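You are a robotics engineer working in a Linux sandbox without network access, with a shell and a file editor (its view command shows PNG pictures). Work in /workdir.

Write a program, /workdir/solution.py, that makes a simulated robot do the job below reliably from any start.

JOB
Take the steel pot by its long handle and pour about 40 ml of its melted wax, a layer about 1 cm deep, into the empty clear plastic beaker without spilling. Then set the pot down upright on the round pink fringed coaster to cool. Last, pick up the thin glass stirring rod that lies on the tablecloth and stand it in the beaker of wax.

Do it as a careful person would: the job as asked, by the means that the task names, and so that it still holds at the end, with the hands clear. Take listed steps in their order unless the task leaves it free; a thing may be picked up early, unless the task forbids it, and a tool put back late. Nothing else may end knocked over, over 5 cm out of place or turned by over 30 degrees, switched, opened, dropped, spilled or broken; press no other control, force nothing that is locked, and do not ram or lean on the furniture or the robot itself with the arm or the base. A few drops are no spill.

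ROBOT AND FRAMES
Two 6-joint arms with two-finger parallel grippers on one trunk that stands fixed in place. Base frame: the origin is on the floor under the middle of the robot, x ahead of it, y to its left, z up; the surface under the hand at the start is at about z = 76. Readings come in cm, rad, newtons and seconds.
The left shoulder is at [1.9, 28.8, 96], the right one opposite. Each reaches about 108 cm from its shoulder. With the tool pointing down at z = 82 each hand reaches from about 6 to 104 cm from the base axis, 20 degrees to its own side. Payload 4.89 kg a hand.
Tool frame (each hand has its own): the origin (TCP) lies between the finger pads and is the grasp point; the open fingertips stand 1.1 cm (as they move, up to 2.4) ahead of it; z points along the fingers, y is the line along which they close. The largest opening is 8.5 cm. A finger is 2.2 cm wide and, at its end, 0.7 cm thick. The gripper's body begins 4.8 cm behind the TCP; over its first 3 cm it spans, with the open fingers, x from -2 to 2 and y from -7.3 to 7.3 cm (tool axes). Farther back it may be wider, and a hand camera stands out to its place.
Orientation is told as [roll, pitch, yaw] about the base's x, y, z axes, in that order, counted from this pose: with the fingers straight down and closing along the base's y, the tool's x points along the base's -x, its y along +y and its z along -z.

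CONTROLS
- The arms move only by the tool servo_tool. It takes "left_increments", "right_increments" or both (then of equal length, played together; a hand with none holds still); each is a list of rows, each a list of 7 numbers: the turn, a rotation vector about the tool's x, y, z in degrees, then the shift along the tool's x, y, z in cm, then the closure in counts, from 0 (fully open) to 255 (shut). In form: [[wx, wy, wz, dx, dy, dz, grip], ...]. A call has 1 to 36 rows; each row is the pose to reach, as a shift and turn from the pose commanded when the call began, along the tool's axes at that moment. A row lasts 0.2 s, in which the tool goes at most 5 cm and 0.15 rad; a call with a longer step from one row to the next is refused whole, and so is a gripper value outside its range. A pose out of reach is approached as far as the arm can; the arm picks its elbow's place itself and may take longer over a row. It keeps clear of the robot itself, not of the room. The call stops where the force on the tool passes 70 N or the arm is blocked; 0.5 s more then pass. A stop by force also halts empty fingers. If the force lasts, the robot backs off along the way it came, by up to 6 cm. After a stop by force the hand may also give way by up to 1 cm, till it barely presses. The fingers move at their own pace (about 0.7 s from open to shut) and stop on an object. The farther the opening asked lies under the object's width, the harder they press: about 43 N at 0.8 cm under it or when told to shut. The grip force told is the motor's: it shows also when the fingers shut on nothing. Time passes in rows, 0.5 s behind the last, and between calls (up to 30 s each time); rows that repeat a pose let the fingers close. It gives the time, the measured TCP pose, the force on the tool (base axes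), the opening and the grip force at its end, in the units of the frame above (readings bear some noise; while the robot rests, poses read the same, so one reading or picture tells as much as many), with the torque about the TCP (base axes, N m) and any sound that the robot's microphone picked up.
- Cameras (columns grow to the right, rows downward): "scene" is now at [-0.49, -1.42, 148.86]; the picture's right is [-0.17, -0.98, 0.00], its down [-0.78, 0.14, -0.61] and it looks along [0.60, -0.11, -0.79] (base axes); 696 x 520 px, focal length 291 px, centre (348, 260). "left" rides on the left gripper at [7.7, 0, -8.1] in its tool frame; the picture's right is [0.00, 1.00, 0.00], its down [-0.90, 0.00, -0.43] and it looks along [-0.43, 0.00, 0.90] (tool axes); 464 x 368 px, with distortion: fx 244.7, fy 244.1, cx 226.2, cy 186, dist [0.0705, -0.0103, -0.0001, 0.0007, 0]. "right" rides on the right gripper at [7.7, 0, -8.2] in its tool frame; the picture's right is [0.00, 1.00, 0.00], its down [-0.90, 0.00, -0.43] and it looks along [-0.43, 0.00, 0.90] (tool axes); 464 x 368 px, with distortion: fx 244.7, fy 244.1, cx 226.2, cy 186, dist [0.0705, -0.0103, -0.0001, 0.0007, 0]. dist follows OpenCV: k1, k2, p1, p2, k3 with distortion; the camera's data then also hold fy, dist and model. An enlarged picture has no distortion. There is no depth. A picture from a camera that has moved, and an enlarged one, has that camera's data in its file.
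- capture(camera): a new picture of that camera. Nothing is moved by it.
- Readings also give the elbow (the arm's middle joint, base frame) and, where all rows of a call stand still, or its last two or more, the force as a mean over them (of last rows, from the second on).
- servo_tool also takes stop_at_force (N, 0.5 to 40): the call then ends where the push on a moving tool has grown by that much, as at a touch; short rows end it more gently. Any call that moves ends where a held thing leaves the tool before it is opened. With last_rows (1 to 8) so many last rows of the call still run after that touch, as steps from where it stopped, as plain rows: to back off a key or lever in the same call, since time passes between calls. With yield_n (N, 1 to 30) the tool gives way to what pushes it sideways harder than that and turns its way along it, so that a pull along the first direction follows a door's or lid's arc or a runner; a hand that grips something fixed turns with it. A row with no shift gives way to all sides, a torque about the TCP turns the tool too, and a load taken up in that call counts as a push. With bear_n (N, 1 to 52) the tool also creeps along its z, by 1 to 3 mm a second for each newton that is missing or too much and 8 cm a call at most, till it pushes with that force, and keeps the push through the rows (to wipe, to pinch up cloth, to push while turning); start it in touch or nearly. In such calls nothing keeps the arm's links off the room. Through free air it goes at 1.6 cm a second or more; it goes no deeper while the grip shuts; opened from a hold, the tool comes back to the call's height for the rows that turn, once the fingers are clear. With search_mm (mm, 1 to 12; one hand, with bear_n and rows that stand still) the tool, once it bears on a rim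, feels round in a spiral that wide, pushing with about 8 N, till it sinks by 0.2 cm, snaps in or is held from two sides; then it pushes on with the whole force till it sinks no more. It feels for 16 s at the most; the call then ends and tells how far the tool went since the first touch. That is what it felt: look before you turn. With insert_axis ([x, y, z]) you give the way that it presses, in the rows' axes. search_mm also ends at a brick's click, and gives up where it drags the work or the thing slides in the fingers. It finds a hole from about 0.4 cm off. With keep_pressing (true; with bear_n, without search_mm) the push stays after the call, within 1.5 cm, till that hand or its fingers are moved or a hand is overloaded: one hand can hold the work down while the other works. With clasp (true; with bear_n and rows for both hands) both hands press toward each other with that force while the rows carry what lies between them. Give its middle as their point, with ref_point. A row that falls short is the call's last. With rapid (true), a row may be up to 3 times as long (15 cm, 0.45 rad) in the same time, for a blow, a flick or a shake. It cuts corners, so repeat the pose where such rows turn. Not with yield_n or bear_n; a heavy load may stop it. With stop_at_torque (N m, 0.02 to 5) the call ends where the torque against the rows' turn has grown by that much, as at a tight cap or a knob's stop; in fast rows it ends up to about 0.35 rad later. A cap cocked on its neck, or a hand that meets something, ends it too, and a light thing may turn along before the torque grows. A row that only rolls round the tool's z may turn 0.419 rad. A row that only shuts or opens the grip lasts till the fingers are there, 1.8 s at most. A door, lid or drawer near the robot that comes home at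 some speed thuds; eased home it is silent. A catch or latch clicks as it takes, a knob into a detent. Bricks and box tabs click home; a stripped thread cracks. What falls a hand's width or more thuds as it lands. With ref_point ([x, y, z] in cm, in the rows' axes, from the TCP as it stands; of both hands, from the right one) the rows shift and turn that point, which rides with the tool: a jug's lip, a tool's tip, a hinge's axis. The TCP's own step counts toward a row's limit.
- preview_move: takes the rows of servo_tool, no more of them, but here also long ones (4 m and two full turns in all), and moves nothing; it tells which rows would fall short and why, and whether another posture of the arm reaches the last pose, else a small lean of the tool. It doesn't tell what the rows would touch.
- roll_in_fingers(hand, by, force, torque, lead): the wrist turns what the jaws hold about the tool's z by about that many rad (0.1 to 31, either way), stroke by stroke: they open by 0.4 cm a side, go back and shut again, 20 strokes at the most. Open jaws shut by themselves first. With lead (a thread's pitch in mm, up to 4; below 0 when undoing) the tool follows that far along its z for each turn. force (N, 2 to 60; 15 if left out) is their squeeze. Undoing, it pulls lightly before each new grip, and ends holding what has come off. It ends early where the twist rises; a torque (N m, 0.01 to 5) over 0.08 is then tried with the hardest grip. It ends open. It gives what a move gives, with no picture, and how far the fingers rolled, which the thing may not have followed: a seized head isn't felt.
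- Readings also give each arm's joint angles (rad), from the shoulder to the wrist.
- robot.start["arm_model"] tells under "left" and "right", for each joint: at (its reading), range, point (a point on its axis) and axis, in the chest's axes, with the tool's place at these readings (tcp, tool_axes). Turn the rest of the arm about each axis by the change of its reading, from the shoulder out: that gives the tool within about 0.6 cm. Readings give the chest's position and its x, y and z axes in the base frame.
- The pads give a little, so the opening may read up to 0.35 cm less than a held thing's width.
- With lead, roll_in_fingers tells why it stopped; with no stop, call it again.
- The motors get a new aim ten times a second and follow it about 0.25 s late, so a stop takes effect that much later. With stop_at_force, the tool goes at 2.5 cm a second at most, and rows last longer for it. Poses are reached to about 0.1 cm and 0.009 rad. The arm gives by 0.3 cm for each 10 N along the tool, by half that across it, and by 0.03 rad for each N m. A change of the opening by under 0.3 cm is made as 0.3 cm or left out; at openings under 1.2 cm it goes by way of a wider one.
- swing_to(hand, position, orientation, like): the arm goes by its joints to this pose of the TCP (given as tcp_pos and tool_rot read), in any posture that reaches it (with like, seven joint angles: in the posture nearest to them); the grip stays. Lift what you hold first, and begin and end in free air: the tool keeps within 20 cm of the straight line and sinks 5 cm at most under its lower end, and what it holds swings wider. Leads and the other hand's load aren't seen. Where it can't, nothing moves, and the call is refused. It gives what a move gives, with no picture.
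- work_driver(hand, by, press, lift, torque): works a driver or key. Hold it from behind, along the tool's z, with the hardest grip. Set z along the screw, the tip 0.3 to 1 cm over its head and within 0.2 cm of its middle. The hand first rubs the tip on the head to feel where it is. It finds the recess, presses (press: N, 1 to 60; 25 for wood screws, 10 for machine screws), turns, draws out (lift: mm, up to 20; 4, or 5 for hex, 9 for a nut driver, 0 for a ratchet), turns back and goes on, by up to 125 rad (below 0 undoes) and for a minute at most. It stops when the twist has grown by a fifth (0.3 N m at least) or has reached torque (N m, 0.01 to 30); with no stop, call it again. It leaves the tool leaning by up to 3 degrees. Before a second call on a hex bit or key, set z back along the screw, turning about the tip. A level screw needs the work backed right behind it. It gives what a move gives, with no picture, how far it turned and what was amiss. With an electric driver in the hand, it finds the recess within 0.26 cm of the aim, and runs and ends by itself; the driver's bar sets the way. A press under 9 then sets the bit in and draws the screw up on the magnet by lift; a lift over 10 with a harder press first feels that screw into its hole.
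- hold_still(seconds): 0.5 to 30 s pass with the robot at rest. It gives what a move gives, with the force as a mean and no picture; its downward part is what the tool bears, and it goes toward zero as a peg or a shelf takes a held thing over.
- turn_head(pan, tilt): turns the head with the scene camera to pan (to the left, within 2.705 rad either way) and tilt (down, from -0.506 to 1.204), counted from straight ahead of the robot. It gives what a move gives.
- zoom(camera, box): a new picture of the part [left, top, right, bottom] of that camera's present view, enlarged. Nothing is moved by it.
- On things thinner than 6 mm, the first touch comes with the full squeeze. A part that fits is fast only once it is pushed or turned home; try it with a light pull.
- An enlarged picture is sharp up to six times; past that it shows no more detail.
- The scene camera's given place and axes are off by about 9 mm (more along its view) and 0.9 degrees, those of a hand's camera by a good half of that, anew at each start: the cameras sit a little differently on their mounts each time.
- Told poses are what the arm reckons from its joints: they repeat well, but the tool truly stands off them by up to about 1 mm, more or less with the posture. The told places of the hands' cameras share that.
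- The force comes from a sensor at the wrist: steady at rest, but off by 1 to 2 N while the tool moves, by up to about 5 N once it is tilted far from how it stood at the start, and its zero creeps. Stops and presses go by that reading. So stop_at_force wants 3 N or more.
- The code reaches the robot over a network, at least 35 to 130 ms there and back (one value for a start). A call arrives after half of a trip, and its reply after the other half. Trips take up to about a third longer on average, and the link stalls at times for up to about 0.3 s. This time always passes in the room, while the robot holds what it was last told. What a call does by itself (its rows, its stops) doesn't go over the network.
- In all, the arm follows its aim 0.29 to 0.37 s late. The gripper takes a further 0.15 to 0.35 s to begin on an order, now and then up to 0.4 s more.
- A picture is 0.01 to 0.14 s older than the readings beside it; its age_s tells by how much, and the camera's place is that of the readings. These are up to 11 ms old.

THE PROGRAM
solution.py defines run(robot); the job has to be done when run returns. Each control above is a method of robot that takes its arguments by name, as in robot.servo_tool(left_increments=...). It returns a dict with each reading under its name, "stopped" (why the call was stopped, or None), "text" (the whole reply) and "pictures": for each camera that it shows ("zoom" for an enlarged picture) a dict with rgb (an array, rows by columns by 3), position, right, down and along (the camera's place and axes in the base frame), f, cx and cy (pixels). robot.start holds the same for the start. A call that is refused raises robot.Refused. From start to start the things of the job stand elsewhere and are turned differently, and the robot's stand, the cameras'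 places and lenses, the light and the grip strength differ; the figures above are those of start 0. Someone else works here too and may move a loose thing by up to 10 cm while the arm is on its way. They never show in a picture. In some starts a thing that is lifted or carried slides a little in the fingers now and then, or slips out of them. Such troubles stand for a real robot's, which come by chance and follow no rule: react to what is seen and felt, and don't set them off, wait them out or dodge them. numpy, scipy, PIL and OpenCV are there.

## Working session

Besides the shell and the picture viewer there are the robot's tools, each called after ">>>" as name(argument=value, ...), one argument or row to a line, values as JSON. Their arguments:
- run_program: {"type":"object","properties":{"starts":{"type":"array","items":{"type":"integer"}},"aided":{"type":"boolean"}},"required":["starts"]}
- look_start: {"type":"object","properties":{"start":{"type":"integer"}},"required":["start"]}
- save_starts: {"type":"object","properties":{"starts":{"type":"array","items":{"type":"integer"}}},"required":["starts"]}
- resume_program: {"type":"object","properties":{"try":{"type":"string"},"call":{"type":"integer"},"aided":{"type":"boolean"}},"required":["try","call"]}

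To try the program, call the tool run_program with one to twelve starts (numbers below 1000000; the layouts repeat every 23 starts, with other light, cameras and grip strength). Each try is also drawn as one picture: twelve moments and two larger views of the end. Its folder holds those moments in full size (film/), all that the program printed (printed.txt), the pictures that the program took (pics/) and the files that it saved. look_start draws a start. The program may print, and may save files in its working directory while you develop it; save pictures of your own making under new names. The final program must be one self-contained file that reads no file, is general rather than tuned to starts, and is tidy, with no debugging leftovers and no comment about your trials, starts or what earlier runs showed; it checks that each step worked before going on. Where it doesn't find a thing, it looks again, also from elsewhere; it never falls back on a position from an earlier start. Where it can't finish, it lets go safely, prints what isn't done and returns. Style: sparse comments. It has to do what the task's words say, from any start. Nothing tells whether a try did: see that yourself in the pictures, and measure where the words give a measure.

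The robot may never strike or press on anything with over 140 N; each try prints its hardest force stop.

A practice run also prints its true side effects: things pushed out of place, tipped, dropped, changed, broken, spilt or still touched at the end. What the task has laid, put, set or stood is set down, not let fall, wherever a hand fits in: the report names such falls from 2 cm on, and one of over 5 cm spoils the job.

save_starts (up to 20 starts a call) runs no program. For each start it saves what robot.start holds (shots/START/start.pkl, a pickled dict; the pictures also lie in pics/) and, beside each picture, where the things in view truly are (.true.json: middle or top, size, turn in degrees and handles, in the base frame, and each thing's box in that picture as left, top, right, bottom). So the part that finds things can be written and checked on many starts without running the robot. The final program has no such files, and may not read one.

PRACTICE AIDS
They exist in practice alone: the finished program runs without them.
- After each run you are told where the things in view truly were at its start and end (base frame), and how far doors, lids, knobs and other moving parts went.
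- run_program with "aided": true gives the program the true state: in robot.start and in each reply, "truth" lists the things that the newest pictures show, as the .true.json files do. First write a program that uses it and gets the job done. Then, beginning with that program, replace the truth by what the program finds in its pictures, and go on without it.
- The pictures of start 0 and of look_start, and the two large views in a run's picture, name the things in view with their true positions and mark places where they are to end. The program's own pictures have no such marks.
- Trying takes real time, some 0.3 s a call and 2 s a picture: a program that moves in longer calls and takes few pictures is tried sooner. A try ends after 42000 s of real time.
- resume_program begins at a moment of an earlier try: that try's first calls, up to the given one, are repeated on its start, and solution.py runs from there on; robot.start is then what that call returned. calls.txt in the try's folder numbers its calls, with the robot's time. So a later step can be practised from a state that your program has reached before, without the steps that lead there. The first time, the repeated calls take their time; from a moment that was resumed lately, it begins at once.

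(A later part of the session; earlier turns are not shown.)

```bash
cd /workdir; ls; ls runs; cat src/1_core.py
```

```text
dev
pics
runs
shots
solution.py
src
start0
view
003_start0
004_start0
005_start0
006_start0
007_start0
008_start3
009_start1
"""Pour 40 ml of wax into the beaker, set the pot on the coaster, stand the glass rod in the beaker.

The left hand carries the pot. The right hand's camera reads the level, then that hand takes the rod.
Lengths are in cm, angles in degrees, poses are 4 x 4 matrices in the base frame.
"""
import cv2
import numpy as np
from numpy.linalg import inv, norm
from scipy.optimize import least_squares, minimize
from scipy.spatial.transform import Rotation

X, Y, Z = np.eye(3)


class Unfinished(Exception):
    pass


def unit(v):
    return v / (norm(v, axis=-1, keepdims=True) + 1e-12)


def frame(position=(0, 0, 0), axes=np.eye(3)):
    pose = np.eye(4)
    pose[:3, :3], pose[:3, 3] = axes, position
    return pose


def shift(x, y, z):
    return frame((x, y, z))


def turn(axis, degrees):
    return frame(axes=Rotation.from_rotvec(axis * np.radians(degrees)).as_matrix())


def offset(v):
    return frame(v[3:], Rotation.from_rotvec(v[:3], degrees=True).as_matrix())


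def rotation_of(pose):
    return Rotation.from_matrix(pose[:3, :3]).as_rotvec(degrees=True)


def place(pose, points):
    return points @ pose[:3, :3].T + pose[:3, 3]


def heading(v):
    return np.degrees(np.arctan2(v[1], v[0]))


def tilt_of(pose):
    return np.degrees(np.arccos(np.clip(pose[2, 2], -1, 1)))


def raised(pose, by):
    return shift(0, 0, by) @ pose


def circle(radius, z, count):
    a = np.linspace(0, 2 * np.pi, count, endpoint=False)
    return np.c_[radius * np.cos(a), radius * np.sin(a), np.full(count, float(z))]


def grid(box, z, step):
    x, y = np.meshgrid(np.arange(box[0], box[1], step), np.arange(box[2], box[3], step), indexing="ij")
    return np.stack([x, y, np.full_like(x, z)], -1)


def box_around(point, reach):
    return point[0] - reach, point[0] + reach, point[1] - reach, point[1] + reach


def blur(image, sigma):
    return cv2.GaussianBlur(image, (0, 0), sigma)


DOWN = frame(axes=np.diag([-1.0, 1.0, -1.0]))
WORK_AREA = (26, 102, -50, 40)
OPEN, SHUT = 0, 255

# The pot's frame: origin under the bowl's middle, x from the handle to the bowl.
POT_LIP = np.array([0, -6.3, 6.3])
# Held like this, the handle's tail bears against the palm; a pinch alone lets the pot swing down.
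POT_GRASP = shift(-13.2, 0, 5.85) @ turn(Y, -63) @ DOWN @ turn(Z, 180)
PLATE_HEIGHT, SLICE_HEIGHT = 7.2, 1.1
BEAKER_HEIGHT, BEAKER_FLOOR, BEAKER_INNER, BEAKER_OUTER = 9.1, 0.4, 3.2, 3.7
COASTER_RADIUS, COASTER_HEIGHT = 5.7, 0.4
ROD_LENGTH, ROD_RADIUS = 16.0, 0.25
WAX_DEPTH = 1.2


def closure(width):
    return int(255 * (1 - width / 8.5))


# ---------------------------------------------------------------- cameras

class View:
    """A picture and its camera. `fix` corrects the camera's seat on its mount."""

    def __init__(self, picture, camera, fix, hidden=()):
        self.camera, self.rgb = camera, np.ascontiguousarray(picture["rgb"])
        u, _, vt = np.linalg.svd(np.array([picture["right"], picture["down"], picture["along"]], float).T)
        self.told = frame(picture["position"], u @ vt)
        self.focal = np.array([picture["f"], picture.get("fy", picture["f"])], float)
        self.centre = np.array([picture["cx"], picture["cy"]], float) - 0.5
        self.lens = np.array(picture.get("dist", np.zeros(5)), float)
        self.size = np.array(self.rgb.shape[1::-1])
        self.hidden, self.cache = list(hidden), {}
        self.correct(fix)

    def correct(self, fix):
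        pose = self.told @ offset(fix)
        self.position, self.axes = pose[:3, 3], pose[:3, :3]

    def distort(self, n):
        k1, k2, p1, p2 = self.lens[:4]
        x, y = n[..., 0], n[..., 1]
        r2 = np.minimum(x * x + y * y, 3.0)
        s = 1 + k1 * r2 + k2 * r2 * r2
        return np.stack([x * s + 2 * p1 * x * y + p2 * (r2 + 2 * x * x),
                         y * s + 2 * p2 * x * y + p1 * (r2 + 2 * y * y)], -1)

    def project(self, points):
        q = (points - self.position) @ self.axes
        n = q[..., :2] / np.maximum(q[..., 2:], 0.05)
        return (self.distort(n) if self.lens.any() else n) * self.focal + self.centre

    def on_plane(self, pixels, z):
        seen = (pixels - self.centre) / self.focal
        n = seen.copy()
        for _ in range(6):
            n += seen - self.distort(n)
        rays = np.concatenate([n, np.ones_like(n[..., :1])], -1) @ self.axes.T
        return self.position + rays * (z - self.position[2]) / rays[..., 2:]

    def at(self, image, pixels):
        maps = np.clip(pixels, -99, 9999).astype(np.float32).reshape(-1, pixels.shape[-2], 2)
        values = cv2.remap(image, maps, None, cv2.INTER_LINEAR)
        return values.reshape(pixels.shape[:-1] + image.shape[2:])

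    def sample(self, image, points):
        return self.at(image, self.project(points))

    def log(self):
        return np.log(self.rgb.astype(np.float32) + 20)

    def free(self):
        """1 where neither the hand nor what it holds hides the view."""
        mask = np.ones(self.rgb.shape[:2], np.float32)
        for points in self.hidden:
            hull = cv2.convexHull(np.clip(self.project(points), -3000, 3000).astype(np.int32))
            cv2.fillConvexPoly(mask, hull, 0)
        return mask

    def edges(self, sigma):
        """The edges' doubled direction, at a strength that saturates, and the free mask."""
        if sigma not in self.cache:
            smooth = blur(self.log(), sigma)
            gx, gy = (cv2.Sobel(smooth, -1, i, 1 - i) * sigma / 8 for i in (1, 0))
            a, b, power = (blur(g.mean(2), 0.5 * sigma) for g in (gx * gx - gy * gy, 2 * gx * gy, gx * gx + gy * gy))
            strength, free = np.sqrt(power + 1e-9), self.free()
            weight = free / (strength * (strength + 0.03))
            self.cache[sigma] = np.dstack([a * weight, b * weight, free]).astype(np.float32)
        return self.cache[sigma]


def finger_blocks(width):
    """Corner points of blocks that cover the fingers at this opening, in the tool frame."""
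    def block(half, corners):
        return np.array([(x, y, z) for x in (-half, half) for y, z in corners])
    gap, tip = width / 2, 2.45 - 1.2 * (width / 8.5) ** 3
    pad = block(1.25, [(gap - 0.15, tip), (gap + 0.9, tip), (gap + 2.2, tip - 4.2), (gap - 0.15, tip - 4.2)])
    link = block(2.0, [(gap + 0.3, tip - 4), (gap + 2.7, tip - 4), (max(6.3, gap + 3.1), -6), (1, -6)])
    return [points * [1, side, 1] for points in (pad, link) for side in (1, -1)]


def cloth_matches(a, b, points, step, reach):
    """Pixels of the two views that show the same patches of the tablecloth."""
    flat, usable = [], []
    for view in (a, b):
        grey = view.sample(view.log().mean(2) * view.free(), points)
        usable.append(cv2.erode((grey > np.log(70)).astype(np.uint8), np.ones((5, 5))))
        flat.append(blur(grey, 0.8) - blur(grey, 4))
    half, span = int(2.4 / step), int(reach / step)
    both, pairs = half + span, []
    for i in range(both, points.shape[0] - both, 2 * half):
        for j in range(both, points.shape[1] - both, 2 * half):
            patch = np.s_[i - half:i + half + 1, j - half:j + half + 1]
            if usable[0][patch].mean() < 0.97 or usable[1][patch].mean() < 0.9 or flat[0][patch].std() < 0.02:
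                continue
            m = cv2.matchTemplate(flat[1][i - both:i + both + 1, j - both:j + both + 1], flat[0][patch],
                                  cv2.TM_CCOEFF_NORMED)
            u, v = np.unravel_index(m.argmax(), m.shape)
            if m[u, v] > 0.75 and 0 < min(u, v) and max(u, v) < 2 * span:
                du, dv = ((c[2] - c[0]) / (4 * c[1] - 2 * c[0] - 2 * c[2] + 1e-9)
                          for c in (m[u - 1:u + 2, v], m[u, v - 1:v + 2]))
                pairs.append([points[i, j], points[i, j] + step * np.array([u + du - span, v + dv - span, 0])])
    pairs = np.reshape(pairs, (-1, 2, 3))
    return a.project(pairs[:, 0]), b.project(pairs[:, 1])


def calibrate(views, box, table):
    """The mount corrections and the table's height that make all views of the cloth agree."""
    cameras = sorted({view.camera for view in views})
    x = np.r_[np.zeros(6 * len(cameras)), table]

    def fixes(x):
        return dict(zip(cameras, x[:-1].reshape(-1, 6)))

    def gaps(x):
        for view in views:
            view.correct(fixes(x)[view.camera])
        return np.concatenate([(b.project(a.on_plane(pa, x[-1])) - pb).ravel() * 250 / b.focal[0]
                               for a, b, pa, pb in links])

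    for step, reach, scales in ((0.25, 5.0, (5, 1)), (0.15, 0.9, (0.3,))):
        points = grid(box, x[-1], step)
        links = [(a, b, *cloth_matches(a, b, points, step, reach)) for i, a in enumerate(views) for b in views[i + 1:]
                 if b.camera != "scene" or a.camera != "scene"]
        links = [link for link in links if len(link[2]) >= 4]
        if {view.camera for link in links for view in link[:2]} != set(cameras):
            return None
        for scale in scales:
            x = least_squares(lambda x: np.r_[gaps(x), 0.3 * x[:-1]], x, loss="cauchy", f_scale=scale, max_nfev=25).x
        error = np.median(np.abs(gaps(x)))
    return (fixes(x), x[-1]) if error < 0.5 else None
```

```bash
cd /workdir; cat src/2_see.py src/3_rig.py dev/collect.py
```

```text
# ---------------------------------------------------------------- finding things

def outline(curves):
    """Points, tangents and sideways offsets of the edges of curves, each given with its thickness."""
    parts = []
    for points, radius in curves:
        tangents = unit(np.gradient(points, axis=0))
        parts += [(points, tangents, np.full((len(points), 1), r)) for r in {radius, -radius}]
    return [np.concatenate(column) for column in zip(*parts)]


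def pot_rim(radius, spout, count=72):
    ring = circle(1.0, 0, count)
    from_spout = np.degrees(np.arccos(np.abs(ring[:, 1:2])))
    return ring * (radius + spout * np.exp(-(from_spout / 11.4) ** 1.5)) + 6.1 * Z


def pot_wire(side):
    back = np.arange(7.4, 17.9, 0.5)
    return np.c_[-back, side * np.interp(back, [7, 14, 18], [1.7, 1.1, 1.25]),
                 np.interp(back, [7, 14, 18], [5.35, 5.87, 6.05])]


POT_LOOP = circle(1.12, 6.05, 16)[5:12] - 17.9 * X
POT_OUTLINE = outline([(pot_rim(7.02, 0.76), 0), (pot_rim(6.07, 0.66), 0),
                       (pot_wire(1), 0.18), (pot_wire(-1), 0.18), (POT_LOOP, 0.18)])
POT_BOWL = np.r_[pot_rim(7.05, 0.8, 48), circle(6.3, 5.5, 48), circle(5.8, 3, 48), circle(5.3, 0.8, 48),
                 circle(4.5, 0, 48)]


def edge_scores(view, shape, poses, sigma):
    """For each pose and outline point: how well the picture's edge runs along it, and whether it is in view."""
    points, tangents, radii = shape
    axes = np.swapaxes(poses[..., :3, :3], -1, -2)
    points, tangents = points @ axes + poses[..., None, :3, 3], tangents @ axes
    points = points + radii * unit(np.cross(points - view.position, tangents))
    pixels = view.project(points)
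    tx, ty = np.moveaxis(unit(view.project(points + 0.1 * tangents) - pixels), -1, 0)
    a, b, free = np.moveaxis(view.at(view.edges(sigma), pixels), -1, 0)
    return a * (ty * ty - tx * tx) - 2 * b * tx * ty, free


def outline_match(views, shape, poses, grain):
    """Mean edge score over the views; `grain` is the blur at the thing, in cm."""
    total = seen = 0
    middle = poses[..., :3, 3].reshape(-1, 3).mean(0)
    for view in views:
        pixels = grain * view.focal[0] / norm(middle - view.position)
        scores, free = edge_scores(view, shape, poses, max(0.8, round(2 * pixels) / 2))
        total, seen = total + scores.sum(-1), seen + free.sum(-1)
    return total / (seen + 0.1 * len(shape[0]) * len(views))


def refine(score, pose_of, steps, grains):
    """Climbs to the parameters that score best, from coarse blur to fine."""
    x = np.zeros(len(steps))
    for grain in grains:
        simplex = x + np.r_[[np.zeros(len(x))], np.eye(len(x)) * 2 * grain]
        best = minimize(lambda v: -score(pose_of(v * steps), grain), x, method="Nelder-Mead",
                        options=dict(initial_simplex=simplex, xatol=0.1 * grain, fatol=2e-4, maxfev=600))
        x = best.x
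    return pose_of(x * steps), -best.fun


def fit_standing_pot(views, guess):
    return refine(lambda pose, grain: outline_match(views, POT_OUTLINE, pose, grain),
                  lambda v: shift(*v[:3]) @ guess @ turn(Z, v[3]), np.array([1, 1, 0.7, 5]), (0.25, 0.12, 0.06))


def fit_held_pot(views, guess):
    pivot = frame(POT_GRASP[:3, 3])
    return refine(lambda pose, grain: outline_match(views, POT_OUTLINE, pose, grain),
                  lambda v: guess @ pivot @ offset(v) @ inv(pivot), np.array([8, 5, 3, 1, 0.4, 1]), (0.25, 0.12, 0.06))


def wax_depth(empty, view, beaker):
    """The wax's depth: from where its yellow begins on the near wall to where it ends on the far wall."""
    def yellow(v):
        red, green, blue = np.moveaxis(blur(v.log(), 1.5), -1, 0)
        return green - blue
    gain = yellow(view) - yellow(empty)
    heights = np.arange(-1.0, 4.5, 0.02)
    towards = heading(view.position - beaker)

    def wall(angles):
        feet = np.array([place(turn(Z, towards + a), BEAKER_INNER * X) for a in angles])
        return view.sample(gain, beaker + feet[:, None] + (BEAKER_FLOOR + heights[:, None]) * Z)

    near, far = wall(np.linspace(-35, 35, 15)), wall(np.linspace(130, 230, 25))
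    clear = np.median(far[:, heights > 3.5])
    full = np.median(far[:, (heights > -0.8) & (heights < -0.2)]) - clear
    if full < 0.06:
        return 0.0
    floor = heights[np.cumsum(near - clear - full / 2, 1)[:, heights < 1].argmin(1)]
    top = heights[np.cumsum(far - clear - full / 2, 1).argmax(1)]
    return float(np.clip(np.median(top) - np.median(floor), 0, None))


# ---------------------------------------------------------------- the robot

class Rig:
    """The robot's controls, in poses and views."""

    def __init__(self, robot):
        self.robot, self.state = robot, robot.start
        self.grip = {"left": OPEN, "right": OPEN}
        self.fix = {camera: np.zeros(6) for camera in ("left", "right", "scene")}
        self.wide = {camera: self.view(robot.start, camera) for camera in self.fix}
        self.mount = {hand: inv(self.tool(hand)) @ self.wide[hand].told for hand in self.grip}

    def tool(self, hand):
        axes = Rotation.from_euler("xyz", self.state[hand + "_tool_rot"]).as_matrix()
        return frame(self.state[hand + "_tcp_pos"], axes) @ DOWN

    def width(self, hand):
        return self.state[hand + "_grip_width"]

    def view(self, reply, camera):
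        hidden = [] if camera == "scene" else [place(self.tool(camera), b) for b in finger_blocks(self.width(camera))]
        pictures = reply["pictures"]
        return View(pictures["zoom" if "zoom" in pictures else camera], camera, self.fix[camera], hidden)

    def look(self, camera):
        return self.view(self.robot.capture(camera=camera), camera)

    def zoom(self, camera, point, radius):
        """An enlarged picture that takes in a ball about the point."""
        wide = self.wide[camera]
        if camera != "scene":
            wide.told = self.tool(camera) @ self.mount[camera]
        wide.correct(self.fix[camera])
        pixels = wide.project(point + radius * np.r_[np.eye(3), -np.eye(3)])
        half = np.clip((np.ptp(pixels, axis=0) / wide.size).max(), 1 / 6, 1) * wide.size / 2
        middle = np.clip((pixels.min(0) + pixels.max(0)) / 2, half, wide.size - half)
        box = [int(round(v)) for v in np.r_[middle - half, middle + half]]
        return self.view(self.robot.zoom(camera=camera, box=box), camera)

    def rows(self, hand, poses, base=None):
        back = inv(self.tool(hand) if base is None else base)
        return [np.r_[rotation_of(step), step[:3, 3], self.grip[hand]].tolist() for step in back @ np.array(poses)]

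    def follow(self, hand, poses, base=None, **options):
        """Goes through the poses, one a row. Returns whether it came to the last."""
        for i in range(0, len(poses), 36):
            rows = self.rows(hand, poses[i:i + 36], poses[i - 1] if i else base)
            self.state = self.robot.servo_tool(**{hand + "_increments": rows}, **options)
            if self.state["stopped"]:
                return False
        miss = inv(poses[-1]) @ self.tool(hand)
        return norm(miss[:3, 3]) < 1.0 and norm(rotation_of(miss)) < 3

    def line(self, start, end, step):
        """Poses from start to end that ease in and out and lie at most `step` apart."""
        way, spin = end[:3, 3] - start[:3, 3], rotation_of(end @ inv(start))
        count = int(np.ceil(1.3 * max(norm(way) / step, norm(spin) / min(7, 2.5 * step), 0.1)))
        t = np.arange(1, count + 1) / count
        return [frame(start[:3, 3] + s * way, offset(np.r_[s * spin, 0, 0, 0])[:3, :3] @ start[:3, :3])
                for s in t - 0.28 * np.sin(2 * np.pi * t) / (2 * np.pi)]

    def try_move(self, hand, pose, step=4.0, **options):
        return self.follow(hand, self.line(self.tool(hand), pose, step), **options)

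    def move(self, hand, pose, step=4.0):
        if not (self.try_move(hand, pose, step) or not self.state["stopped"] and self.try_move(hand, pose, step)):
            raise Unfinished(f"the {hand} arm did not get where it had to go ({self.state['stopped']})")

    def travel(self, hand, pose, height, step=4.0):
        """Moves by way of a safe height."""
        now = self.tool(hand)
        if now[2, 3] < height - 1:
            self.move(hand, raised(now, height - now[2, 3]), step)
        if pose[2, 3] < height:
            self.move(hand, raised(pose, height - pose[2, 3]), step)
        self.move(hand, pose, step)

    def reaches(self, hand, poses):
        reply = self.robot.preview_move(**{hand + "_increments": self.rows(hand, poses)})
        return "fall short" not in reply["text"]

    def set_grip(self, hand, counts):
        self.grip[hand] = counts
        self.state = self.robot.servo_tool(**{hand + "_increments": [[0, 0, 0, 0, 0, 0, counts]]})

    def rest(self, seconds):
        self.state = self.robot.hold_still(seconds=seconds)

    def aimed(self, hand, target, distance, yaw, slant):
        """The tool pose whose camera looks at the target, `slant` from straight down; the left camera rides on top."""
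        lean = np.degrees(np.arccos(self.mount[hand][2, 2]))
        tool = turn(Z, yaw) @ (turn(Y, -slant - lean) @ DOWN @ turn(Z, 180) if hand == "left"
                               else turn(Y, lean - slant) @ DOWN)
        return frame(target - place(tool @ self.mount[hand], distance * Z)) @ tool

    def turn_wrist_over(self, pose):
        """Brings the left hand to the pose in the posture that has the wrist above a level tool."""
        like = np.array(self.state["left_joint angles"])
        like[4:] = like[1] + like[3] - 2.1, -np.pi / 2, 0
        angles = Rotation.from_matrix((pose @ DOWN)[:3, :3]).as_euler("xyz")
        self.state = self.robot.swing_to(hand="left", position=pose[:3, 3].tolist(), orientation=angles.tolist(),
                                         like=like.tolist())


import pickle, time
LOG=[]; TAG=['start']; TRUTH={}
_view=Rig.view
def view(self, reply, camera):
    v=_view(self,reply,camera)
    pic=reply['pictures']['zoom' if 'zoom' in reply['pictures'] else camera]
    tr={t['name']:t for t in reply.get('truth',[]) if t['name'] in ('melting pot','plastic beaker','fringed coaster','glass stirring rod')}
    for n,t in tr.items():
        o=TRUTH.get(n)
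        if o and norm(np.array(o['centre'])-t['centre'])>0.25 and n not in HELD: print('  MOVED',n,o['centre'],'->',t['centre'],o['yaw'],t['yaw'],'at',TAG[0],self.state['time_s'])
    TRUTH.update(tr)
    LOG.append(dict(tag=TAG[0],camera=camera,pic=dict(pic),hidden=v.hidden,truth=dict(TRUTH),fresh=list(tr),t=self.state['time_s'],tools={h:self.tool(h) for h in ('left','right')},width={h:self.width(h) for h in ('left','right')}))
    return v
Rig.view=view
HELD=set()
def true_pot():
    t=TRUTH['melting pot']; T=frame([*t['centre'][:2],t['foot_top_z'][0]])@turn(Z,t['yaw']+90)@shift(5,0,0); return T
def true_beaker():
    t=TRUTH['plastic beaker']; return np.array([*t['centre'][:2],t['foot_top_z'][0]])
def true_coaster():
    t=TRUTH['fringed coaster']; return np.array([*t['centre'][:2],76.])
def true_rod():
    t=TRUTH['glass stirring rod']; return frame([*t['centre'][:2],76.25])@turn(Z,t['yaw']+90)
def tag(s): TAG[0]=s
def show(T): return np.round(np.r_[rotation_of(T),T[:3,3]],2).tolist()

def run(robot):
    try: job(robot)
    finally:
        pickle.dump(LOG,open('log.pkl','wb'))
def job(robot):
    rig=Rig(robot); table=76
    cal=[rig.view(robot.start,h) for h in ('left','right')]
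    rig.move('right',shift(48,-52,112)@DOWN)
    rig.move('left',shift(48,42,115)@DOWN)
    rig.state=robot.turn_head(pan=-0.05,tilt=0.85); tag('survey')
    rig.wide['scene']=rig.look('scene')
    sv=[rig.zoom('scene',np.array([x,y,76.]),r) for x,y,r in [(47,-25,20),(47,10,20),(80,-18,24),(80,18,24)]]
    M=(true_coaster()+true_rod()[:3,3]+true_beaker())/3; M[2]=76
    tag('cal')
    for d,yaw,sl in [(40,15,30),(25,-25,0),(30,70,45)]:
        rig.move('right',rig.aimed('right',M+[0,-5,0],d,yaw,sl)); cal.append(rig.look('right'))
    rig.move('right',shift(48,-52,112)@DOWN)
    rig.move('left',shift(55,20,112)@DOWN)
    rig.turn_wrist_over(shift(62,15,108)@turn(Z,-19)@frame(axes=POT_GRASP[:3,:3]))
    for d,yaw,sl in [(40,-25,25),(26,-55,5)]:
        rig.move('left',rig.aimed('left',M+[4,4,0],d,yaw,sl)); cal.append(rig.look('left'))
    t=time.process_time()
    fix,table=calibrate(cal+sv,(M[0]-30,M[0]+25,M[1]-35,M[1]+25),76.); rig.fix=fix
    print('cal',{k:np.round(v,2).tolist() for k,v in fix.items()},round(table,2),round(time.process_time()-t,1))
    LOG.append(dict(tag='fix',fix=fix,table=table))
    pot=true_pot(); tag('pot_top')
    rig.travel('left',rig.aimed('left',place(pot,np.array([-6,0,6.])),26,heading(pot[:3,0]),10),103)
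    vs=[rig.look('left')]
    rig.set_grip('left',closure(5.5)); tag('pot_pre'); pot=true_pot()
    rig.move('left',raised(pot@POT_GRASP,6)); vs.append(rig.look('left'))
    est,sc=fit_standing_pot(vs,true_pot()@offset(np.array([0,0,3,.4,-.4,.3]))); print('pot',show(inv(true_pot())@est),sc)
    pot=true_pot()
    rig.move('left',raised(pot@POT_GRASP,6))
    rig.try_move('left',pot@POT_GRASP,1.0,stop_at_force=5); tag('pot_at'); rig.look('left')
    rig.set_grip('left',SHUT); HELD.add('melting pot'); held=inv(POT_GRASP)
    def track(tg):
        nonlocal held
        tag(tg); v=rig.look('left'); T,sc=fit_held_pot([v],rig.tool('left')@held); held=inv(rig.tool('left'))@T
        tr=TRUTH['melting pot']; print(tg,rig.state['time_s'],'held',show(inv(frame(POT_GRASP[:3,3]))@POT_GRASP@held@frame(POT_GRASP[:3,3])),round(sc,2),'err',np.round(place(T,np.array([-5,0,3.25]))-tr['centre'],1),round(tilt_of(T),1),tr['tilt'],rig.width('left'))
    track('pot_shut')
    rig.move('left',raised(pot@POT_GRASP,2),0.5); track('pot_lift')
    rig.move('left',raised(pot,6.5)@inv(held),1); track('pot_up')
    B=true_beaker()
    rig.travel('right',rig.aimed('right',B+3*Z,24,65,68),100); tag('beaker')
    rig.zoom('right',B+4.5*Z,8); rig.zoom('scene',B+4.5*Z,14); B=true_beaker()
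    def pouring(a):
        T=turn(Z,-20)@turn(X,a); lip=B+place(turn(Z,-20),0.6*Y)
        T=frame(lip-place(T,POT_LIP))@T; P=place(T,POT_BOWL)
        gap=np.maximum(norm((P-B)[:,:2],axis=1)-BEAKER_OUTER,0)
        need=np.where(gap<1.3,B[2]+BEAKER_HEIGHT+np.sqrt(np.maximum(1.69-gap**2,0)),table+PLATE_HEIGHT+1.2)
        return raised(T,(need-P[:,2]).max())@inv(held)
    p0=pouring(0); p0[2,3]=max(p0[2,3],rig.tool('left')[2,3])
    rig.move('left',p0,1.5); track('over'); tag('beaker2')
    rig.zoom('right',B+4.5*Z,8); rig.zoom('scene',B+4.5*Z,14)
    if norm(B-true_beaker())>0.3:
        B=true_beaker(); rig.travel('right',rig.aimed('right',B+3*Z,24,65,68),100)
        p0=pouring(0); p0[2,3]=max(p0[2,3],rig.tool('left')[2,3]); rig.move('left',p0,1.5)
    rig.move('left',pouring(0),1)
    rig.follow('left',[pouring(a) for a in np.arange(2,31,2)]); track('tilt30'); tag('empty')
    empty=rig.zoom('right',B+2*Z,5); a=30; depth=0; k=0
    while a<85 and depth<WAX_DEPTH-0.08:
        da=2.0 if depth==0 else np.clip((WAX_DEPTH-depth)/0.13*0.5,0.4,1.5)
        rig.follow('left',[pouring(a+da*i/3) for i in (1,2,3)]); a+=da; rig.rest(0.5); tag(f'level {a:.1f}')
        depth=wax_depth(empty,rig.zoom('right',B+2*Z,5),B); print(f'({a:.1f} {depth:.2f})',end=' '); k+=1
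        if k%5==0: print(); track('pour')
    rig.follow('left',[pouring(a-i) for i in (3,6,9,12)]); rig.rest(3); tag('final')
    print('final',wax_depth(empty,rig.zoom('right',B+2*Z,5),B)); rig.zoom('right',B+5*Z,8)
    rig.follow('left',[pouring(x) for x in np.arange(a-15,-1,-3)]); track('back')
    C=true_coaster()
    rig.travel('right',shift(48,-52,112)@DOWN,100); tag('coaster'); rig.zoom('scene',C,18); C=true_coaster()
    for yaw in (-30,-20,-40,-10,0,10,20):
        goal=frame(C+0.4*Z)@turn(Z,yaw)
        if rig.reaches('left',[raised(goal,h)@inv(held) for h in (13,6,-0.5)]): break
    print('yaw',yaw)
    rig.move('left',raised(goal,13)@inv(held),2); track('above'); tag('coaster2'); rig.zoom('scene',C,18)
    C=true_coaster(); goal=frame(C+0.4*Z)@turn(Z,yaw)
    rig.move('left',raised(goal,5)@inv(held),1.5); track('above5'); tag('coaster3'); rig.zoom('scene',C,18)
    for h in (1.0,0.4,0.2,0,-0.2,-0.4):
        rig.move('left',raised(goal,h)@inv(held),0.8); rig.rest(1)
        print(h,rig.state['left_wrist_force'],rig.state['left_ft_torque'],end='; ')
    print(); track('down')
    rig.set_grip('left',closure(5.5)); rig.move('left',raised(rig.tool('left'),8),1.5); tag('placed'); rig.look('left')
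    print(TRUTH['melting pot'],C, true_pot()[:3,3]); pot=true_pot()
    rig.set_grip('left',OPEN)
    rig.travel('left',rig.aimed('left',B+10*Z,32,-55,50),105)
    rod=true_rod(); tag('rod'); rig.zoom('scene',rod[:3,3],18); rod=true_rod()
    if norm(place(rod,5.5*X)-pot[:3,3])<14: rod=rod@turn(Z,180)
    yaw=heading(rod[:3,0]); yaw+=360*(yaw<-150)
    G=shift(5.5,0,0)@turn(Y,10)@DOWN@shift(0,0,-2.35)
    rig.move('right',frame(rod[:3,3]+28*Z)@turn(Z,yaw/2)@DOWN)
    rig.move('right',raised(rod@G,14)); tag('rod_top'); rig.look('right')
    rig.set_grip('right',closure(2.2)); r2=true_rod(); rod=r2 if r2[:3,0]@rod[:3,0]>0 else r2@turn(Z,180)
    rig.move('right',raised(rod@G,14)); rig.move('right',raised(rod@G,3),2); tag('rod_near'); rig.look('right')
    rig.move('right',raised(rod@G,0.6),1)
    rig.try_move('right',raised(rod@G,-0.8),0.1,stop_at_force=3); print('touch',rig.state['stopped'],rig.tool('right')[:3,3],(rod@G)[:3,3],rig.state['right_wrist_force'])
    rig.rest(0.5); print(rig.tool('right')[:3,3],rig.state['right_wrist_force'])
    rig.move('right',raised(rig.tool('right'),0.12),0.5); print(rig.tool('right')[:3,3],rig.state['right_wrist_force'])
    rig.set_grip('right',SHUT); HELD.add('glass stirring rod'); print('rod width',rig.width('right'),rig.state['right_wrist_force'])
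    heldr=inv(rig.tool('right'))@rod
    def trackr(tg):
        tag(tg); T=rig.tool('right')@heldr; rig.look('right'); rig.zoom('scene',T[:3,3],12); rig.look('left')
        t=TRUTH['glass stirring rod']; print(tg,rig.width('right'),np.round(T[:3,3]-t['centre'],1),t['tilt'],round(np.degrees(np.arccos(T[2,0])),1))
    rig.move('right',raised(rig.tool('right'),3),1); trackr('rod_lift')
    rig.move('right',raised(rig.tool('right'),15),2)
    rig.move('right',frame(rig.tool('right')[:3,3])@turn(Z,(yaw+35)/2)@DOWN,3)
    B=true_beaker()
    def standing(x,lean,h): return frame(B+(BEAKER_FLOOR+h)*Z)@turn(Z,35)@shift(x,0,0)@turn(Y,lean-90)@shift(8,0,0)@inv(heldr)
    rig.move('right',raised(standing(0,25,12)@shift(0,0,0),0),3) if False else None
    up=standing(0,22,12); rig.move('right',frame([*rig.tool('right')[:2,3],up[2,3]],up[:3,:3]),3); trackr('rod_up')
    rig.move('right',up,2.5); trackr('rod_over'); tag('beaker3'); rig.zoom('left',B+8*Z,12); B=true_beaker()
    rig.move('right',standing(0,22,12),2); rig.move('right',standing(-1.2,22,6),1); rig.move('right',standing(-2.3,26,1.5),1); trackr('rod_in')
    rig.try_move('right',standing(-2.4,28,-0.5),0.1,stop_at_force=3); print('floor',rig.state['stopped'],(rig.tool('right')@inv(standing(-2.4,28,0)))[:3,3],rig.state['right_wrist_force'])
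    trackr('rod_down')
    rig.set_grip('right',closure(3)); rig.move('right',rig.tool('right')@shift(0,0,-8),1.5); trackr('rod_left')
    print(TRUTH['glass stirring rod'],TRUTH['plastic beaker'])
```

```bash
cd /workdir; cat runs/009_start1/printed.txt | cut -c1-220; ls runs/009_start1 runs/009_start1/film; ls runs/009_start1/pics | wc -l; cat runs/009_start1/calls.txt | cut -c1-160
```

```text
cal {'left': [-0.0, 0.44, -0.25, 0.21, -0.35, 0.84], 'right': [-0.03, -0.32, -0.03, 0.2, 0.09, 0.02], 'scene': [0.31, -0.21, -0.29, 0.33, -0.55, -0.37]} 75.97 6.1
pot [0.0, 0.0, 0.15, -0.1, 0.14, 0.03] 0.566985106002971
pot_shut 53.7 held [-1.38, 0.74, 0.07, -0.11, 0.04, 0.03] 0.53 err [-0.1  0.  -0.1] 1.2 0 3.24
pot_lift 55.9 held [-0.76, 0.7, -0.02, -0.11, 0.07, 0.07] 0.52 err [-0.   0.1 -0.1] 1.3 1 3.24
pot_up 58.1 held [-0.67, 0.67, 0.1, -0.11, 0.04, 0.05] 0.55 err [-0.   0.1 -0.1] 0.2 1 3.24
over 66.9 held [-7.99, 6.51, 0.03, 0.1, 0.11, -0.26] 0.56 err [-0.1  0.2  0.1] 9.4 9 3.0
tilt30 73.0 held [-7.31, 5.53, 0.27, 0.1, 0.06, -0.48] 0.56 err [-0.1  0.2  0. ] 30.6 30 3.0
(32.0 0.00) (34.0 0.00) (36.0 0.00) (38.0 0.00) (40.0 0.00) 
pour 86.4 held [-7.35, 5.85, 0.53, 0.08, -0.02, -0.4] 0.56 err [-0.1  0.2  0. ] 39.8 39 3.0
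(42.0 0.00) (44.0 0.00) (46.0 0.00) (48.0 0.34) (49.5 0.54) 
pour 99.7 held [-8.96, 6.07, 0.13, 0.14, 0.04, -0.46] 0.57 err [ 0.   0.1 -0.1] 47.8 48 3.0
(51.0 1.16) final 1.160000000000001
back 111.5 held [-8.71, 6.46, 0.17, 0.14, 0.1, -0.33] 0.51 err [-0.1  0.2 -0.1] 0.6 1 3.0
yaw -30
above 122.2 held [-9.11, 7.69, 2.66, -0.95, 0.41, 0.79] 0.17 err [0.9 2.6 8.9] 1.0 91 2.52
Traceback (most recent call last):
  File "solution.py", line 461, in run
    try: job(robot)
         ~~~^^^^^^^
  File "solution.py", line 536, in job
    rig.move('left',raised(goal,5)@inv(held),1.5); track('above5'); tag('coaster3'); rig.zoom('scene',C,18)
    ~~~~~~~~^^^^^^^^^^^^^^^^^^^^^^^^^^^^^^^^^^^^^
  File "solution.py", line 396, in move
    raise Unfinished(f"the {hand} arm did not get where it had to go ({self.state['stopped']})")
<run_path>.Unfinished: the left arm did not get where it had to go (stopped in row 1 (left hand): the held thing left the tool; the commanded pose is now the measured one)
runs/009_start1:
calls.txt
film
film.png
log.pkl
pics
printed.txt
solution.py

runs/009_start1/film:
00_0s.png
01_7s.png
02_14s.png
03_29s.png
04_47s.png
05_63s.png
06_69s.png
07_80s.png
08_91s.png
09_101s.png
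10_108s.png
11_123s.png
90
1 2.9 s servo_tool
2 5.5 s servo_tool
3 6.7 s turn_head
4 6.9 s capture
5 7.1 s zoom
6 7.2 s zoom
7 7.3 s zoom
8 7.5 s zoom
9 10.9 s servo_tool
10 11.0 s capture
11 13.8 s servo_tool
12 13.9 s capture
13 18.6 s servo_tool
14 18.8 s capture
15 22.3 s servo_tool
16 24.7 s servo_tool
17 29.0 s swing_to
18 30.9 s servo_tool
19 31.1 s capture
20 33.2 s servo_tool
21 33.3 s capture
22 41.0 s servo_tool
23 43.3 s servo_tool
24 43.5 s capture
25 45.0 s servo_tool
26 47.0 s servo_tool
27 47.1 s capture
28 48.2 s servo_tool
29 51.4 s servo_tool
30 51.5 s capture
31 53.7 s servo_tool
32 53.8 s capture
33 55.9 s servo_tool
34 56.0 s capture
35 58.1 s servo_tool
36 58.2 s capture
37 62.5 s servo_tool
38 64.1 s servo_tool
39 64.2 s zoom
40 64.3 s zoom
41 66.9 s servo_tool
42 67.0 s capture
43 67.3 s zoom
44 67.4 s zoom
45 69.2 s servo_tool
46 73.0 s servo_tool
47 73.1 s capture
48 73.4 s zoom
49 74.7 s servo_tool
50 75.8 s hold_still
51 76.0 s zoom
52 77.3 s servo_tool
53 78.4 s hold_still
54 78.5 s zoom
55 79.9 s servo_tool
56 81.2 s hold_still
57 81.3 s zoom
58 82.7 s servo_tool
59 83.8 s hold_still
60 83.9 s zoom
61 85.3 s servo_tool
62 86.4 s hold_still
63 86.5 s zoom
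64 86.7 s capture
65 88.1 s servo_tool
66 89.3 s hold_still
67 89.4 s zoom
68 90.8 s servo_tool
69 91.9 s hold_still
70 92.0 s zoom
71 93.3 s servo_tool
72 94.5 s hold_still
73 94.6 s zoom
74 95.9 s servo_tool
75 97.1 s hold_still
76 97.2 s zoom
77 98.5 s servo_tool
78 99.7 s hold_still
79 99.8 s zoom
80 99.9 s capture
81 101.5 s servo_tool
82 102.6 s hold_still
83 102.7 s zoom
84 104.2 s servo_tool
85 107.8 s hold_still
86 108.0 s zoom
87 108.1 s zoom
88 111.5 s servo_tool
89 111.6 s capture
90 113.3 s servo_tool
91 117.4 s servo_tool
92 117.5 s zoom
93 117.7 s preview_move
94 122.2 s servo_tool
95 122.3 s capture
96 122.7 s zoom
97 123.3 s servo_tool
```

View /workdir/runs/009_start1/film.png

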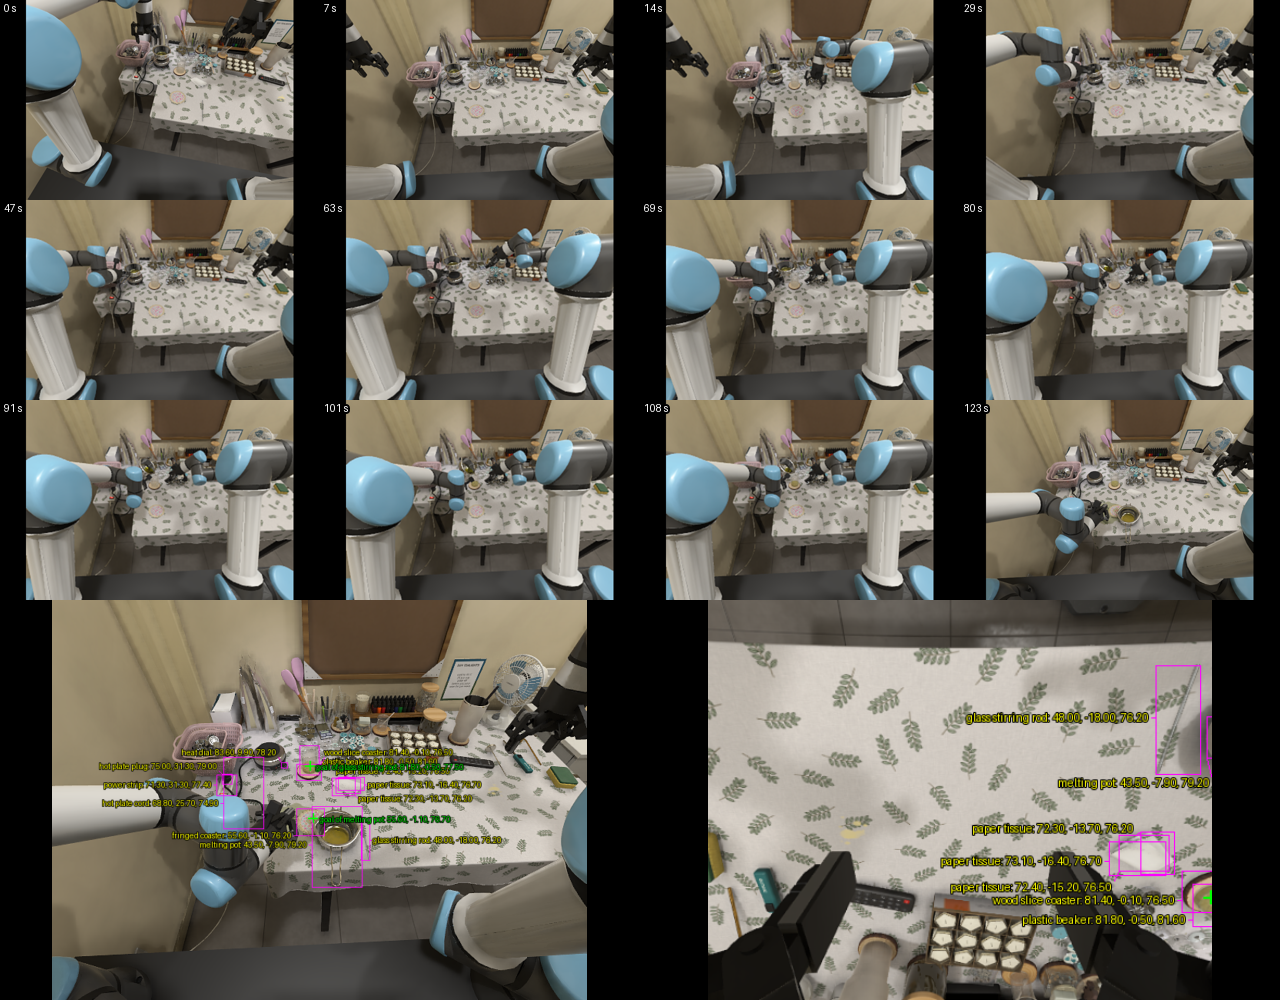

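```bash
cd /workdir; ls runs/009_start1/pics | grep png | tr '\n' ' '; cat dev/mont.py
```

```text
000_left.png 000_right.png 000_scene.png 005_scene.png 006_zoom.png 007_zoom.png 008_zoom.png 009_zoom.png 011_right.png 014_right.png 016_right.png 023_left.png 025_left.png 029_left.png 033_left.png 036_left.png 039_left.png 041_left.png 043_left.png 047_zoom.png 048_zoom.png 050_left.png 051_zoom.png 052_zoom.png 056_left.png 057_zoom.png 061_zoom.png 064_zoom.png 068_zoom.png 071_zoom.png 075_zoom.png 076_left.png 079_zoom.png 083_zoom.png 086_zoom.png 090_zoom.png 093_zoom.png 094_left.png 098_zoom.png 102_zoom.png 103_zoom.png 105_left.png 109_zoom.png 112_left.png 113_zoom.png import sys,cv2,numpy as np
def mont(files,out,cols=2,w=696,h=520):
    ims=[]
    for f in files:
        im=cv2.imread(f) if isinstance(f,str) else f
        s=min(w/im.shape[1],h/im.shape[0])
        im=cv2.resize(im,None,fx=s,fy=s,interpolation=cv2.INTER_CUBIC if s>1 else cv2.INTER_AREA)
        c=np.zeros((h,w,3),np.uint8); c[:im.shape[0],:im.shape[1]]=im[:h,:w]
        if isinstance(f,str): cv2.putText(c,'/'.join(f.split('/')[-3::2]),(4,14),0,0.45,(0,0,255),1)
        ims.append(c)
    while len(ims)%cols: ims.append(np.zeros((h,w,3),np.uint8))
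    cv2.imwrite(out,np.vstack([np.hstack(ims[i:i+cols]) for i in range(0,len(ims),cols)]))
if __name__=='__main__':
    cols=int(sys.argv[2].split(':')[0]); w=int(sys.argv[2].split(':')[1]) if ':' in sys.argv[2] else 696
    mont(sys.argv[3:],sys.argv[1],cols,w,int(w*0.78))
```

```bash
cd /workdir/runs/009_start1/pics; python3 /workdir/dev/mont.py /workdir/view/m.png 3:520 036_left.png 043_left.png 050_left.png 105_left.png 112_left.png 113_zoom.png 047_zoom.png 051_zoom.png 052_zoom.png
```

```text
(no output)
```

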